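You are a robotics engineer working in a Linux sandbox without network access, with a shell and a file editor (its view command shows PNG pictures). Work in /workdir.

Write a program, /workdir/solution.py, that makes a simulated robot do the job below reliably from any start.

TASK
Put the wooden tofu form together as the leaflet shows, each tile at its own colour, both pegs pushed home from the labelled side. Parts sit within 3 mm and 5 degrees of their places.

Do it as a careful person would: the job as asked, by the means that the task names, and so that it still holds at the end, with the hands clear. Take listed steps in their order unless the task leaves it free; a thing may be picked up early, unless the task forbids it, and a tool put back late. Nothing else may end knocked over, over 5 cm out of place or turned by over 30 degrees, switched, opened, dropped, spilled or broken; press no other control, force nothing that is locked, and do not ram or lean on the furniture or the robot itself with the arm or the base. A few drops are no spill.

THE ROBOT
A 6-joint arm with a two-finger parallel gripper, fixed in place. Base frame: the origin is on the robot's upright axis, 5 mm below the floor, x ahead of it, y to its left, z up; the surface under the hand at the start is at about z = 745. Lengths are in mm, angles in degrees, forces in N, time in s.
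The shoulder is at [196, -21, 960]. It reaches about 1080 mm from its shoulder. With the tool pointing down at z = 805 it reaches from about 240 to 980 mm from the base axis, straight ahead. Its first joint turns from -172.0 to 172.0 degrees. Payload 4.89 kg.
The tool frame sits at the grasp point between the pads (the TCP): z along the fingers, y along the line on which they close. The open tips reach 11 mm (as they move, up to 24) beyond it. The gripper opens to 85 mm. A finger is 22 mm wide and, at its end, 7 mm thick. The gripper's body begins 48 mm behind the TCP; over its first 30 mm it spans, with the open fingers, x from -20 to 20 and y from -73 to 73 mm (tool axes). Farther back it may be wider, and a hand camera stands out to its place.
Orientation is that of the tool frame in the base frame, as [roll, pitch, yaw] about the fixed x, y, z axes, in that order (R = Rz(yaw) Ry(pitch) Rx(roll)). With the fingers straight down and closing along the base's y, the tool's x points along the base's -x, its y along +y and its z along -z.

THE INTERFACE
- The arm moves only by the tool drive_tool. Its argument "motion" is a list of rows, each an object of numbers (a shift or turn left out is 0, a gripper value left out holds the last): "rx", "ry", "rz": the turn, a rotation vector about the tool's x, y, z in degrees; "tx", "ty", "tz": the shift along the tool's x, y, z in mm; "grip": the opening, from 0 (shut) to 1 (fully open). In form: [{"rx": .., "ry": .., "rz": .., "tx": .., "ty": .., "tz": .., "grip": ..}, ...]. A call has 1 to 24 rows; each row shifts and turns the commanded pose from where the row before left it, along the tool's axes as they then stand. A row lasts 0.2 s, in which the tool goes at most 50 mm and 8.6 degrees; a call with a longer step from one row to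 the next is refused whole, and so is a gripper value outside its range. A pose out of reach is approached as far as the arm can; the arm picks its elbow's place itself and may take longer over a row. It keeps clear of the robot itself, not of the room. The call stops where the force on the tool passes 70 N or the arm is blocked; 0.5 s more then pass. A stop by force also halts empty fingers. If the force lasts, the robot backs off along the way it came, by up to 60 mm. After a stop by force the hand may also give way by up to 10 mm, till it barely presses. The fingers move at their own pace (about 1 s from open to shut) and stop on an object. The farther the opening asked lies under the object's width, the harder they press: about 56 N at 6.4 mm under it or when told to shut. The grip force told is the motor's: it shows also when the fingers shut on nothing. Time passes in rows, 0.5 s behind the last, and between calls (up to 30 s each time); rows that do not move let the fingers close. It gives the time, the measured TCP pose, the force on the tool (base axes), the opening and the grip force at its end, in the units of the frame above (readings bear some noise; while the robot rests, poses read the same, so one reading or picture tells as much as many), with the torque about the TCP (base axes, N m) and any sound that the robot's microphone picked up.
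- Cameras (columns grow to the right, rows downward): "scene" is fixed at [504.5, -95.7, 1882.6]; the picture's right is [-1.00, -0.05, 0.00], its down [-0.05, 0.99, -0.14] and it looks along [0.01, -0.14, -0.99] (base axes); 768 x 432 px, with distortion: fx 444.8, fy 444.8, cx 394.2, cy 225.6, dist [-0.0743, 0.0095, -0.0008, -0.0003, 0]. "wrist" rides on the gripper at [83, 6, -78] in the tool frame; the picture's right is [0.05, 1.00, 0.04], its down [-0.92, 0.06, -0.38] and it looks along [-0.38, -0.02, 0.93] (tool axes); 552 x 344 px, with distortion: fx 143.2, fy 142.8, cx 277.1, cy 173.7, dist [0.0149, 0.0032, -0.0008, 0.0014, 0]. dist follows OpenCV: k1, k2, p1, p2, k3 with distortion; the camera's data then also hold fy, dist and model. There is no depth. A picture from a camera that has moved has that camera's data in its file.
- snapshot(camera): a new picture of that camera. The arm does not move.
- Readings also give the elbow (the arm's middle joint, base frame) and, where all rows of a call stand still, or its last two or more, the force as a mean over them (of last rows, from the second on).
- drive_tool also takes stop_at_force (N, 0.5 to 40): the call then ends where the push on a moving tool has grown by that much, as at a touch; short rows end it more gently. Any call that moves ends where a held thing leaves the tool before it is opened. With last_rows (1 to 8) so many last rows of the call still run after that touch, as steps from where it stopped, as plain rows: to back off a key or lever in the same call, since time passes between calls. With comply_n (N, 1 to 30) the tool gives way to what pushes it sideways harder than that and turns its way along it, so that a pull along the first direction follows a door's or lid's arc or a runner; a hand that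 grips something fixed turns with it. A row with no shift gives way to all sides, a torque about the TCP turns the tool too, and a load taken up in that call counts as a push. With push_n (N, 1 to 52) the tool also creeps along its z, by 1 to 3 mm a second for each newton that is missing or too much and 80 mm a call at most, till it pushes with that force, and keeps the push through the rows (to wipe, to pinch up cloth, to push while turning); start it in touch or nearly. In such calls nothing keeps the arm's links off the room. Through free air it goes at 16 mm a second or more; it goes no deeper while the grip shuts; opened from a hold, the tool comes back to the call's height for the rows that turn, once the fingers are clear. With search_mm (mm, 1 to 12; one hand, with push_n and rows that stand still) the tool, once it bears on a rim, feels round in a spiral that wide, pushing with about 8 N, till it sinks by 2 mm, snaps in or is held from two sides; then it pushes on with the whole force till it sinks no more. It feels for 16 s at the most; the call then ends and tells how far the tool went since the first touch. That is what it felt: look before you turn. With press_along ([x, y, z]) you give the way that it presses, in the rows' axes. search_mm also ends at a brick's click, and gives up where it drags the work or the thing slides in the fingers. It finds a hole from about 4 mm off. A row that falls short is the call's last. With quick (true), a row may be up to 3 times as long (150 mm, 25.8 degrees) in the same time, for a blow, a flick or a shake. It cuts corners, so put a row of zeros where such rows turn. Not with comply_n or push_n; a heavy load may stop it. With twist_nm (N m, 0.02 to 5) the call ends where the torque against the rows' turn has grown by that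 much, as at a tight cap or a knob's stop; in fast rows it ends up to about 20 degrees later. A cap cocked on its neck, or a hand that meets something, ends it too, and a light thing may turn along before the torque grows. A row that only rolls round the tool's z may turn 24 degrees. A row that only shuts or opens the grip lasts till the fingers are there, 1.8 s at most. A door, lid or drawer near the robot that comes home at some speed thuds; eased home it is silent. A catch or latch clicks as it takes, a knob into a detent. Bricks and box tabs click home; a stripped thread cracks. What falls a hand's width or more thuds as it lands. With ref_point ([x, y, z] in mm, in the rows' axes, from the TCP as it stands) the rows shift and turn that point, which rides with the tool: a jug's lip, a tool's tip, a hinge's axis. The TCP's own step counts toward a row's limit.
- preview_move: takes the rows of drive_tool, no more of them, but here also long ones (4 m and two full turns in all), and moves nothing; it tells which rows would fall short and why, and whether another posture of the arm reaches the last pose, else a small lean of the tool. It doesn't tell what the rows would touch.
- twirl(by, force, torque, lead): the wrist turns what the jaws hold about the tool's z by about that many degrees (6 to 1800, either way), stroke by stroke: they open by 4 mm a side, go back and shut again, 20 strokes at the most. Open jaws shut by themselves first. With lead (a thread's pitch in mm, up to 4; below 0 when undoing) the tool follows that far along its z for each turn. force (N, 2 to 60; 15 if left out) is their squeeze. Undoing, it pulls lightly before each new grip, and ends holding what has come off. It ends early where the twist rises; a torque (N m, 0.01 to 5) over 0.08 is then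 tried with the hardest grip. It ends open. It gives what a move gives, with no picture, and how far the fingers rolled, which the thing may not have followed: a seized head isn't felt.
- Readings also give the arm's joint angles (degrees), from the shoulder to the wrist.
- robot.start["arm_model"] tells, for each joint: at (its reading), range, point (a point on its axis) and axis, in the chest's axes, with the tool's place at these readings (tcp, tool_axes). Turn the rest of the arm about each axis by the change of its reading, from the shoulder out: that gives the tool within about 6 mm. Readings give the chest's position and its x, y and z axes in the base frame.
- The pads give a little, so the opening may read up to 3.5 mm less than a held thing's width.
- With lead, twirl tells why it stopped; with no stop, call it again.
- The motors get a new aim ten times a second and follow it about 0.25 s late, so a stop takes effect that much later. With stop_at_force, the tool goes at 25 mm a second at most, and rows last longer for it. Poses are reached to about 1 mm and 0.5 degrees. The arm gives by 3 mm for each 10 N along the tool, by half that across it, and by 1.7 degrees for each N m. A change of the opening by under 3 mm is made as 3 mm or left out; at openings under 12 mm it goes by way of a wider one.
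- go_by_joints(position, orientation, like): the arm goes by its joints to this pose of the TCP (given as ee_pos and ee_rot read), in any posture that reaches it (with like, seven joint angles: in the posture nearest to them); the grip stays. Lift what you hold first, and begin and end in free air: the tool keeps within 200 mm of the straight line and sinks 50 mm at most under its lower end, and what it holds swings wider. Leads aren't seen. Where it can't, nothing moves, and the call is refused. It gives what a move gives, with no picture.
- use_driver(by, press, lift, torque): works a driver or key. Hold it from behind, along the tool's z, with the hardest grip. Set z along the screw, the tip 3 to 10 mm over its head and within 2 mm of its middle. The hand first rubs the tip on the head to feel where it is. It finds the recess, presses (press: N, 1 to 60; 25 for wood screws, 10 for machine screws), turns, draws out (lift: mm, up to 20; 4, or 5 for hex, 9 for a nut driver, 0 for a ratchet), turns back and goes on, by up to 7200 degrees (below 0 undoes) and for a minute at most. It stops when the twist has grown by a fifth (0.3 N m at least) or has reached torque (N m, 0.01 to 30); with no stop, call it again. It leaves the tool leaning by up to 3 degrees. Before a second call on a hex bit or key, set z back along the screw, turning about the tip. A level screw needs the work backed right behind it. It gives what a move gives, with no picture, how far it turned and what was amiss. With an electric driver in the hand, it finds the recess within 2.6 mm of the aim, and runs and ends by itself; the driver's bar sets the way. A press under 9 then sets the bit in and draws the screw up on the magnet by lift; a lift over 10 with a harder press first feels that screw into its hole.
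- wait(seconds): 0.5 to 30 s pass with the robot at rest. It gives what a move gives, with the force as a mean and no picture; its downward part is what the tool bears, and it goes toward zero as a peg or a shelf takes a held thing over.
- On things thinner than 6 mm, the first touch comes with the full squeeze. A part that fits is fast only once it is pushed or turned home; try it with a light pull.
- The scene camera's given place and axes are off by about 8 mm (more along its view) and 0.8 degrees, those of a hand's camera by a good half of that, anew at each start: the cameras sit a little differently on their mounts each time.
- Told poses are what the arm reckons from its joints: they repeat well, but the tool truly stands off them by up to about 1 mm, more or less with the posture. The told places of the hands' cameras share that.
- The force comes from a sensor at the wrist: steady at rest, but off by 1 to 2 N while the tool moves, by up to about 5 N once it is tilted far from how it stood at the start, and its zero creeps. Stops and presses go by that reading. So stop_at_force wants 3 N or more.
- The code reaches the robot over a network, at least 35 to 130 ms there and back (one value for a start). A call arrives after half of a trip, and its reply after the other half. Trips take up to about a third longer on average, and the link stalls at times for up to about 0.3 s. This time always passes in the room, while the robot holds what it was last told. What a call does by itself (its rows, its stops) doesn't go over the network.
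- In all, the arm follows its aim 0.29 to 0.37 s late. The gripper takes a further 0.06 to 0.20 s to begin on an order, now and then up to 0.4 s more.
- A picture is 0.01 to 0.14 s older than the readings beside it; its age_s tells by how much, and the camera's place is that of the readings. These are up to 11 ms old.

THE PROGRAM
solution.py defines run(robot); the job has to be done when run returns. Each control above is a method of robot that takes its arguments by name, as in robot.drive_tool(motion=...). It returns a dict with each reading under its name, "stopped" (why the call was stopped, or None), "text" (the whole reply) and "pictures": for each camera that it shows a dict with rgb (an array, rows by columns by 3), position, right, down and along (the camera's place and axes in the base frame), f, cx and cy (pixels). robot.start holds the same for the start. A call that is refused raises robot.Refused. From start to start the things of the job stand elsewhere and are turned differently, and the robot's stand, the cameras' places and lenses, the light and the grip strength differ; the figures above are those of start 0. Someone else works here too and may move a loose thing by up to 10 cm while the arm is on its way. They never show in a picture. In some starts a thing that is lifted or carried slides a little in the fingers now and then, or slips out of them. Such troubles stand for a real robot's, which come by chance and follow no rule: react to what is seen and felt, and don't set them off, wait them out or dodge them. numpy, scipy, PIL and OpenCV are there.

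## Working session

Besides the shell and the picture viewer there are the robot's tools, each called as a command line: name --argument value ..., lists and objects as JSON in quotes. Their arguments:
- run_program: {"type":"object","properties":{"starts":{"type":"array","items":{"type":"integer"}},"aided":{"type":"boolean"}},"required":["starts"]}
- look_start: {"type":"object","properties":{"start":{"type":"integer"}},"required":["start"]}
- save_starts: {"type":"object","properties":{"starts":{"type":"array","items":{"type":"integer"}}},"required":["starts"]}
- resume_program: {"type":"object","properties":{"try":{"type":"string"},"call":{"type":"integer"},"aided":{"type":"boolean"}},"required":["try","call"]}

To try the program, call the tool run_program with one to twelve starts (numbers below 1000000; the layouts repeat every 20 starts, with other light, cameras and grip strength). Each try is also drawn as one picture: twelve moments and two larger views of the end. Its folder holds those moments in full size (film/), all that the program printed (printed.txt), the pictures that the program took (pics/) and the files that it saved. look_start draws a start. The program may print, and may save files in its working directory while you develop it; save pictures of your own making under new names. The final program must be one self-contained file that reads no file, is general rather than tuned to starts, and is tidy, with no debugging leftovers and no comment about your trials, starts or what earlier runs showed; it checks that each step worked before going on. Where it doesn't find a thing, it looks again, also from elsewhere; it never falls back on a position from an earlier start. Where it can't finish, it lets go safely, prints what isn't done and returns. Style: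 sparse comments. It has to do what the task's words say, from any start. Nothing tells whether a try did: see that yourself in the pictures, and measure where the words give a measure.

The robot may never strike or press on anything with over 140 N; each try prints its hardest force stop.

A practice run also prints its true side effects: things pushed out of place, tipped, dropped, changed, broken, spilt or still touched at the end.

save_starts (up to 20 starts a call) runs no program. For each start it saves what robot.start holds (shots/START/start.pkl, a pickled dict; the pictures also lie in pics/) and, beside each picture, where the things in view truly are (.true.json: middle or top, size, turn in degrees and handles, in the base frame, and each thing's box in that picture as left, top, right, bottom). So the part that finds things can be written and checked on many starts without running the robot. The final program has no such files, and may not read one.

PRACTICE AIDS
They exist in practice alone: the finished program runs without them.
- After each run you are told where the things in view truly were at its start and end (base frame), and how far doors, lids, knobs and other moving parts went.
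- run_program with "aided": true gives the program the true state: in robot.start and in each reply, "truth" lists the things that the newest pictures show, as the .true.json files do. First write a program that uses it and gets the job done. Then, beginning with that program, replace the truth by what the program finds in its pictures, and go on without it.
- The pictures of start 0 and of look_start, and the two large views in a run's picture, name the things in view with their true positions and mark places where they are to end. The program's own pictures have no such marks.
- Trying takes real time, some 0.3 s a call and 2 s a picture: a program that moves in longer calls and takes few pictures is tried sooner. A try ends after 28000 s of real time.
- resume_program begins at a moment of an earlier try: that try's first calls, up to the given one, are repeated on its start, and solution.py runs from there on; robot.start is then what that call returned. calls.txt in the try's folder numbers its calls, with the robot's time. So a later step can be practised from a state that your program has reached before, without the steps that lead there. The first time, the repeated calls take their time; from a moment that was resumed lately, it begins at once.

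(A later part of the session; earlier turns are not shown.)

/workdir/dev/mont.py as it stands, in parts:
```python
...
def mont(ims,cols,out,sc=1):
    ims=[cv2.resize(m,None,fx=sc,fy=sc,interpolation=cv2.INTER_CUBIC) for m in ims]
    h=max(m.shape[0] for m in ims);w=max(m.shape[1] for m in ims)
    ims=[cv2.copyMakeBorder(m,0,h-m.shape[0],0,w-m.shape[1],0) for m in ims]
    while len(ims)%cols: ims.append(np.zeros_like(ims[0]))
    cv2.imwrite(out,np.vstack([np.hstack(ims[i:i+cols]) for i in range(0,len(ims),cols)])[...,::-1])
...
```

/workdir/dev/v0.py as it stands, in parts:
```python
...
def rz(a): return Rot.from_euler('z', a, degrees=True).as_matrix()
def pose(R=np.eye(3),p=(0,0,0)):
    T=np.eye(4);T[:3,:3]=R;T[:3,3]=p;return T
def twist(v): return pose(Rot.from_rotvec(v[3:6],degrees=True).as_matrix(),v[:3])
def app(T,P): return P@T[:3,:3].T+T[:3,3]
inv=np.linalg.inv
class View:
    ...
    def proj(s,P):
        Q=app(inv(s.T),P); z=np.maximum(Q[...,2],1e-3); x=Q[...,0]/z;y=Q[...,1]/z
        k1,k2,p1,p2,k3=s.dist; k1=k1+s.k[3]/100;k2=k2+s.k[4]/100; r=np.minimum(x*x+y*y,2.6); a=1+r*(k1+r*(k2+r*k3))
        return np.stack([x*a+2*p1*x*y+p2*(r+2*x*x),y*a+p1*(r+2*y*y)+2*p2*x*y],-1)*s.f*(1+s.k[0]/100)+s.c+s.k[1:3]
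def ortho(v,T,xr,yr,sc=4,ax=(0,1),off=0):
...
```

View /workdir/tmp/m.png

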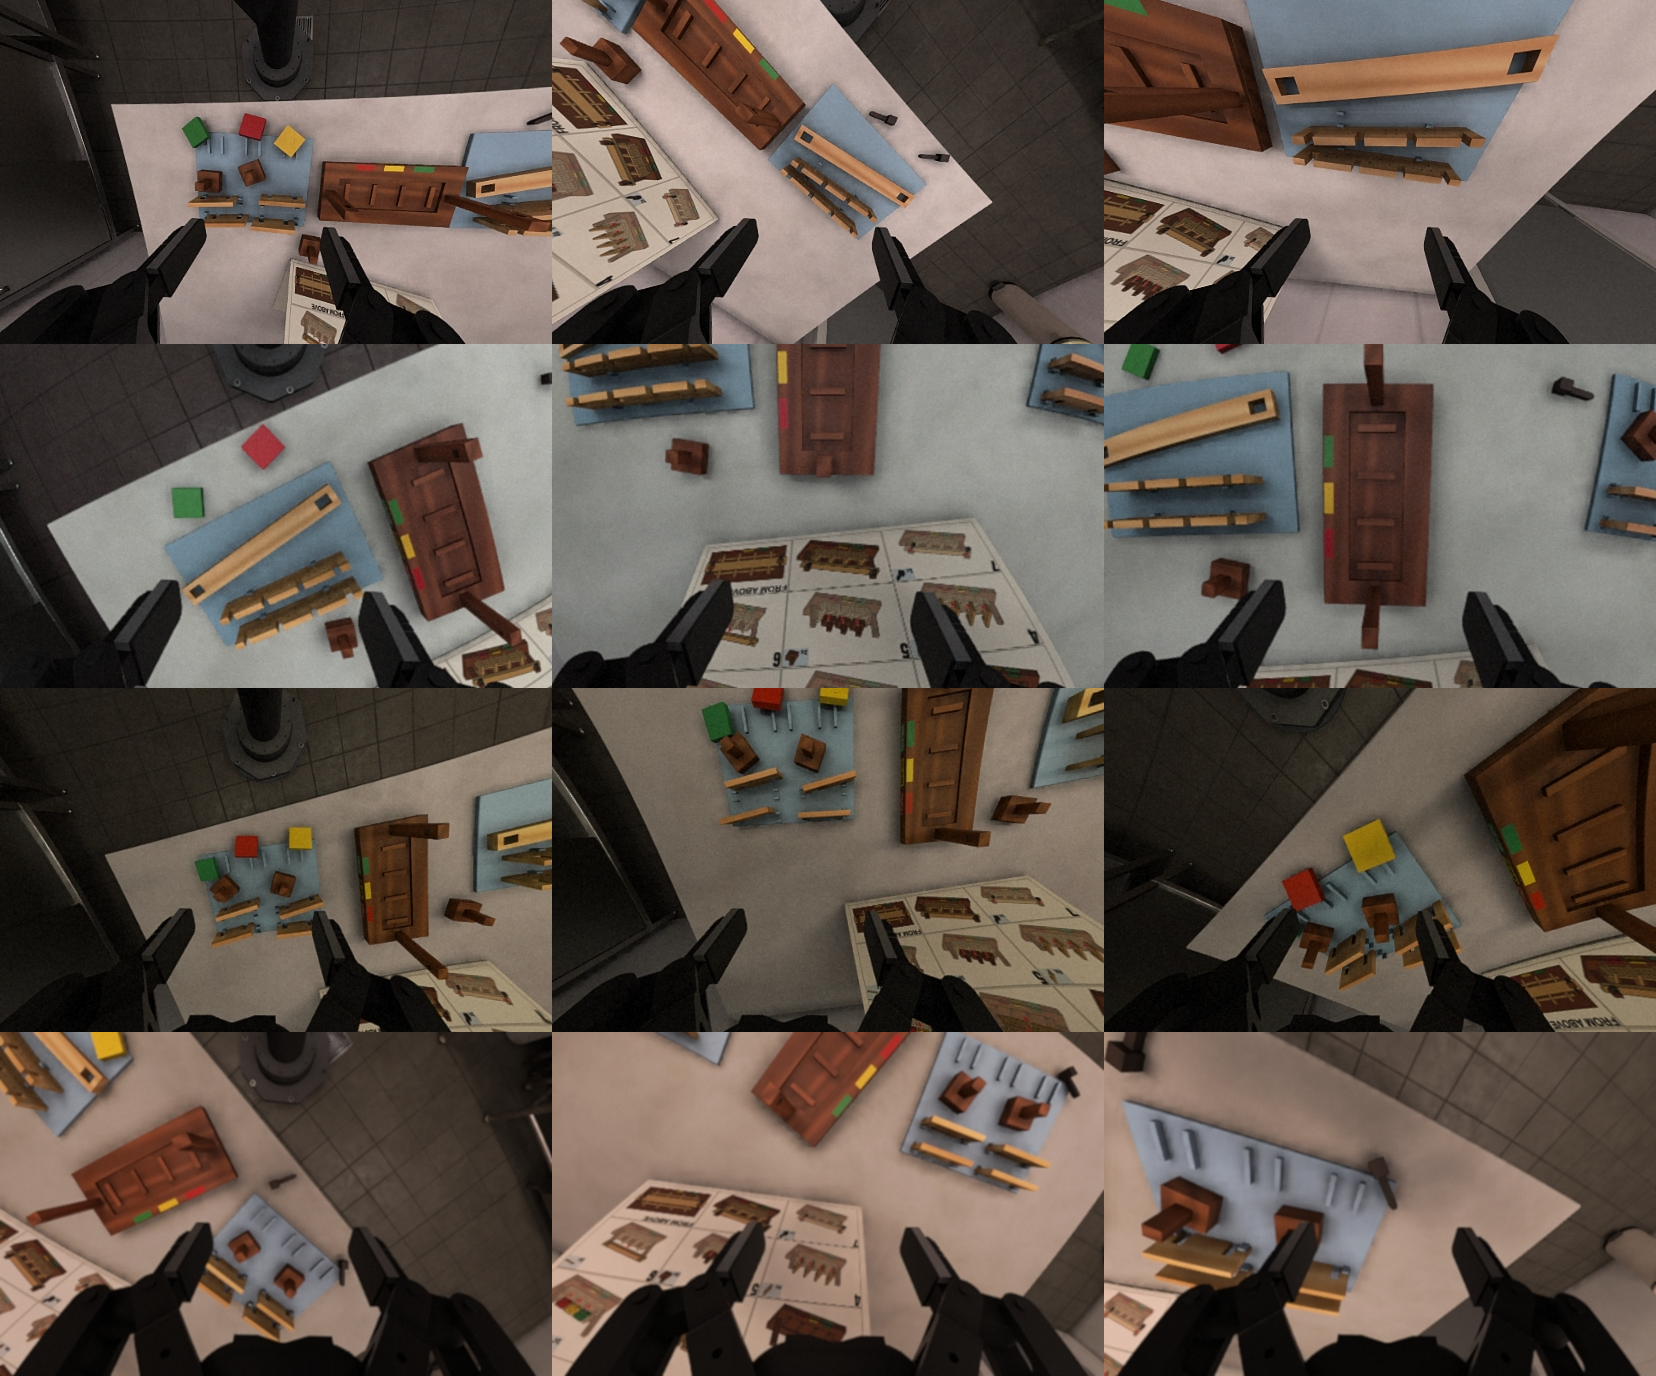

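```bash
cd /workdir; cat > dev/col.py <<'EOF'
from v0 import *
import json,collections
S=collections.defaultdict(list)
def white(v):
    p=cv2.blur(v.img,(5,5))[::3,::3].reshape(-1,3);p=p[(p.min(1)>.62*p.max(1))];p=p[p.sum(1)>.75*np.percentile(p.sum(1),97)];return np.median(p,0)
def add(v,tr):
    im=cv2.GaussianBlur(v.img,(0,0),.7)/white(v);hsv=cv2.cvtColor(im,cv2.COLOR_RGB2HSV)
    for t in tr:
        n=t['name'];P=np.array(t['centre'],float)
        if 'base' in n: P[2]-=40
        if 'peg' in n: P+=rz(t['yaw'])@[0,-19,0]
        if app(inv(v.T),P)[2]<50: continue
        u=v.proj(P).round().astype(int)
        if u.min()>5 and u[0]<v.img.shape[1]-5 and u[1]<(210 if v.img.shape[0]==344 else 425):
            h=hsv[u[1],u[0]].copy();h[0]=(h[0]+90)%360-90;S[n].append(np.r_[h,h[1]*h[2]])
for i in range(40):
    d=pickle.load(open(f'../shots/{i}/start.pkl','rb'))
    add(View(d['pictures']['wrist']),json.load(open(f'../shots/{i}/pics/000_wrist.true.json'))['things'])
for s in (0,1,11,35):
    d=pickle.load(open(f'../runs/007_start{s}/log.pkl','rb'))
    print(s,[white(View(l)).round().astype(int).tolist() for l in d['log'][::4]])
    for l in d['log'][:10]: add(View(l),d['truth'])
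np.set_printoptions(suppress=True,precision=2)
for n,v in S.items(): print(n,len(v),*np.percentile(v,[2,10,50,90,98],axis=0).T)
EOF
cd dev; python3 col.py
```

```text
0 [[169, 152, 145], [199, 178, 171], [160, 142, 138], [163, 146, 143], [172, 153, 148], [163, 145, 139], [173, 154, 148], [171, 153, 153]]
1 [[141, 142, 137], [161, 162, 156], [131, 132, 128], [137, 137, 133], [135, 136, 131], [139, 140, 135], [151, 152, 148]]
11 [[119, 107, 94], [136, 123, 108], [124, 112, 97], [127, 117, 102], [147, 133, 119], [121, 107, 94], [124, 112, 99], [125, 113, 101], [130, 118, 104]]
35 [[156, 134, 119], [179, 152, 137], [191, 161, 142], [172, 148, 132], [161, 135, 121], [181, 153, 136], [158, 139, 129]]
green pattern tile 34 [125.03 126.01 129.5  133.13 138.67] [0.44 0.46 0.5  0.62 0.65] [0.54 0.62 0.7  0.85 0.91] [0.27 0.3  0.38 0.43 0.48]
red pattern tile 42 [-6.78 -4.9  -0.    9.18 10.67] [0.64 0.67 0.71 0.84 0.92] [0.81 0.88 1.01 1.22 1.25] [0.54 0.61 0.75 0.94 1.01]
press block 120 [12.34 14.03 19.96 25.86 27.08] [0.48 0.54 0.68 0.8  0.84] [0.19 0.23 0.35 0.57 0.73] [0.14 0.17 0.25 0.35 0.41]
mould base 42 [10.16 12.28 17.55 25.54 26.75] [0.44 0.47 0.54 0.63 0.7 ] [0.47 0.52 0.59 0.74 0.78] [0.22 0.25 0.32 0.42 0.45]
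locking peg 51 [-23.6   -5.85  12.68  75.29 228.31] [0.01 0.03 0.14 0.24 0.52] [0.07 0.13 0.29 0.72 0.99] [0.01 0.02 0.04 0.06 0.07]
yellow pattern tile 45 [43.59 45.39 49.71 52.65 53.6 ] [0.64 0.67 0.74 0.86 0.89] [1.13 1.19 1.36 1.59 1.65] [0.79 0.81 0.99 1.21 1.27]
cross board 165 [22.38 26.64 32.37 36.74 38.28] [0.26 0.41 0.48 0.56 0.62] [0.28 0.38 0.61 1.09 1.2 ] [0.09 0.17 0.3  0.51 0.61]
mould side 33 [27.17 28.95 31.52 38.5  40.14] [0.4  0.42 0.5  0.63 0.66] [0.31 0.35 0.57 1.1  1.28] [0.16 0.22 0.28 0.51 0.6 ]
press bar 16 [28.14 28.38 32.44 41.61 41.82] [0.4  0.42 0.46 0.52 0.55] [1.01 1.07 1.22 1.39 1.4 ] [0.44 0.48 0.53 0.73 0.76]
```

```bash
cd /workdir/dev; python3 - <<'EOF'
from v0 import *; from mont import mont
ims=[]
L=pickle.load(open('../runs/003_start16/log.pkl','rb'))[2:3]+pickle.load(open('../runs/005_start16/log.pkl','rb'))[:2]
for d in L:
    v=View(d);v.T=v.told@twist([2.45,-4.33,-1.76,.11,.18,-.06]);ims.append(ortho(v,pose(d['R'],d['p']),(-10,80),(-60,40),4,(1,2),11))
d=pickle.load(open('../runs/007_start35/log.pkl','rb'))['log'][7];v=View(d);ims.append(ortho(v,d['tool'],(-10,80),(-60,40),4,(1,2),11))
m=pickle.load(open('../shots/34/start.pkl','rb'))['pictures']['scene']['rgb']
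mont(ims,4,'../tmp/m.png')
EOF
```

```text
(no output)
```

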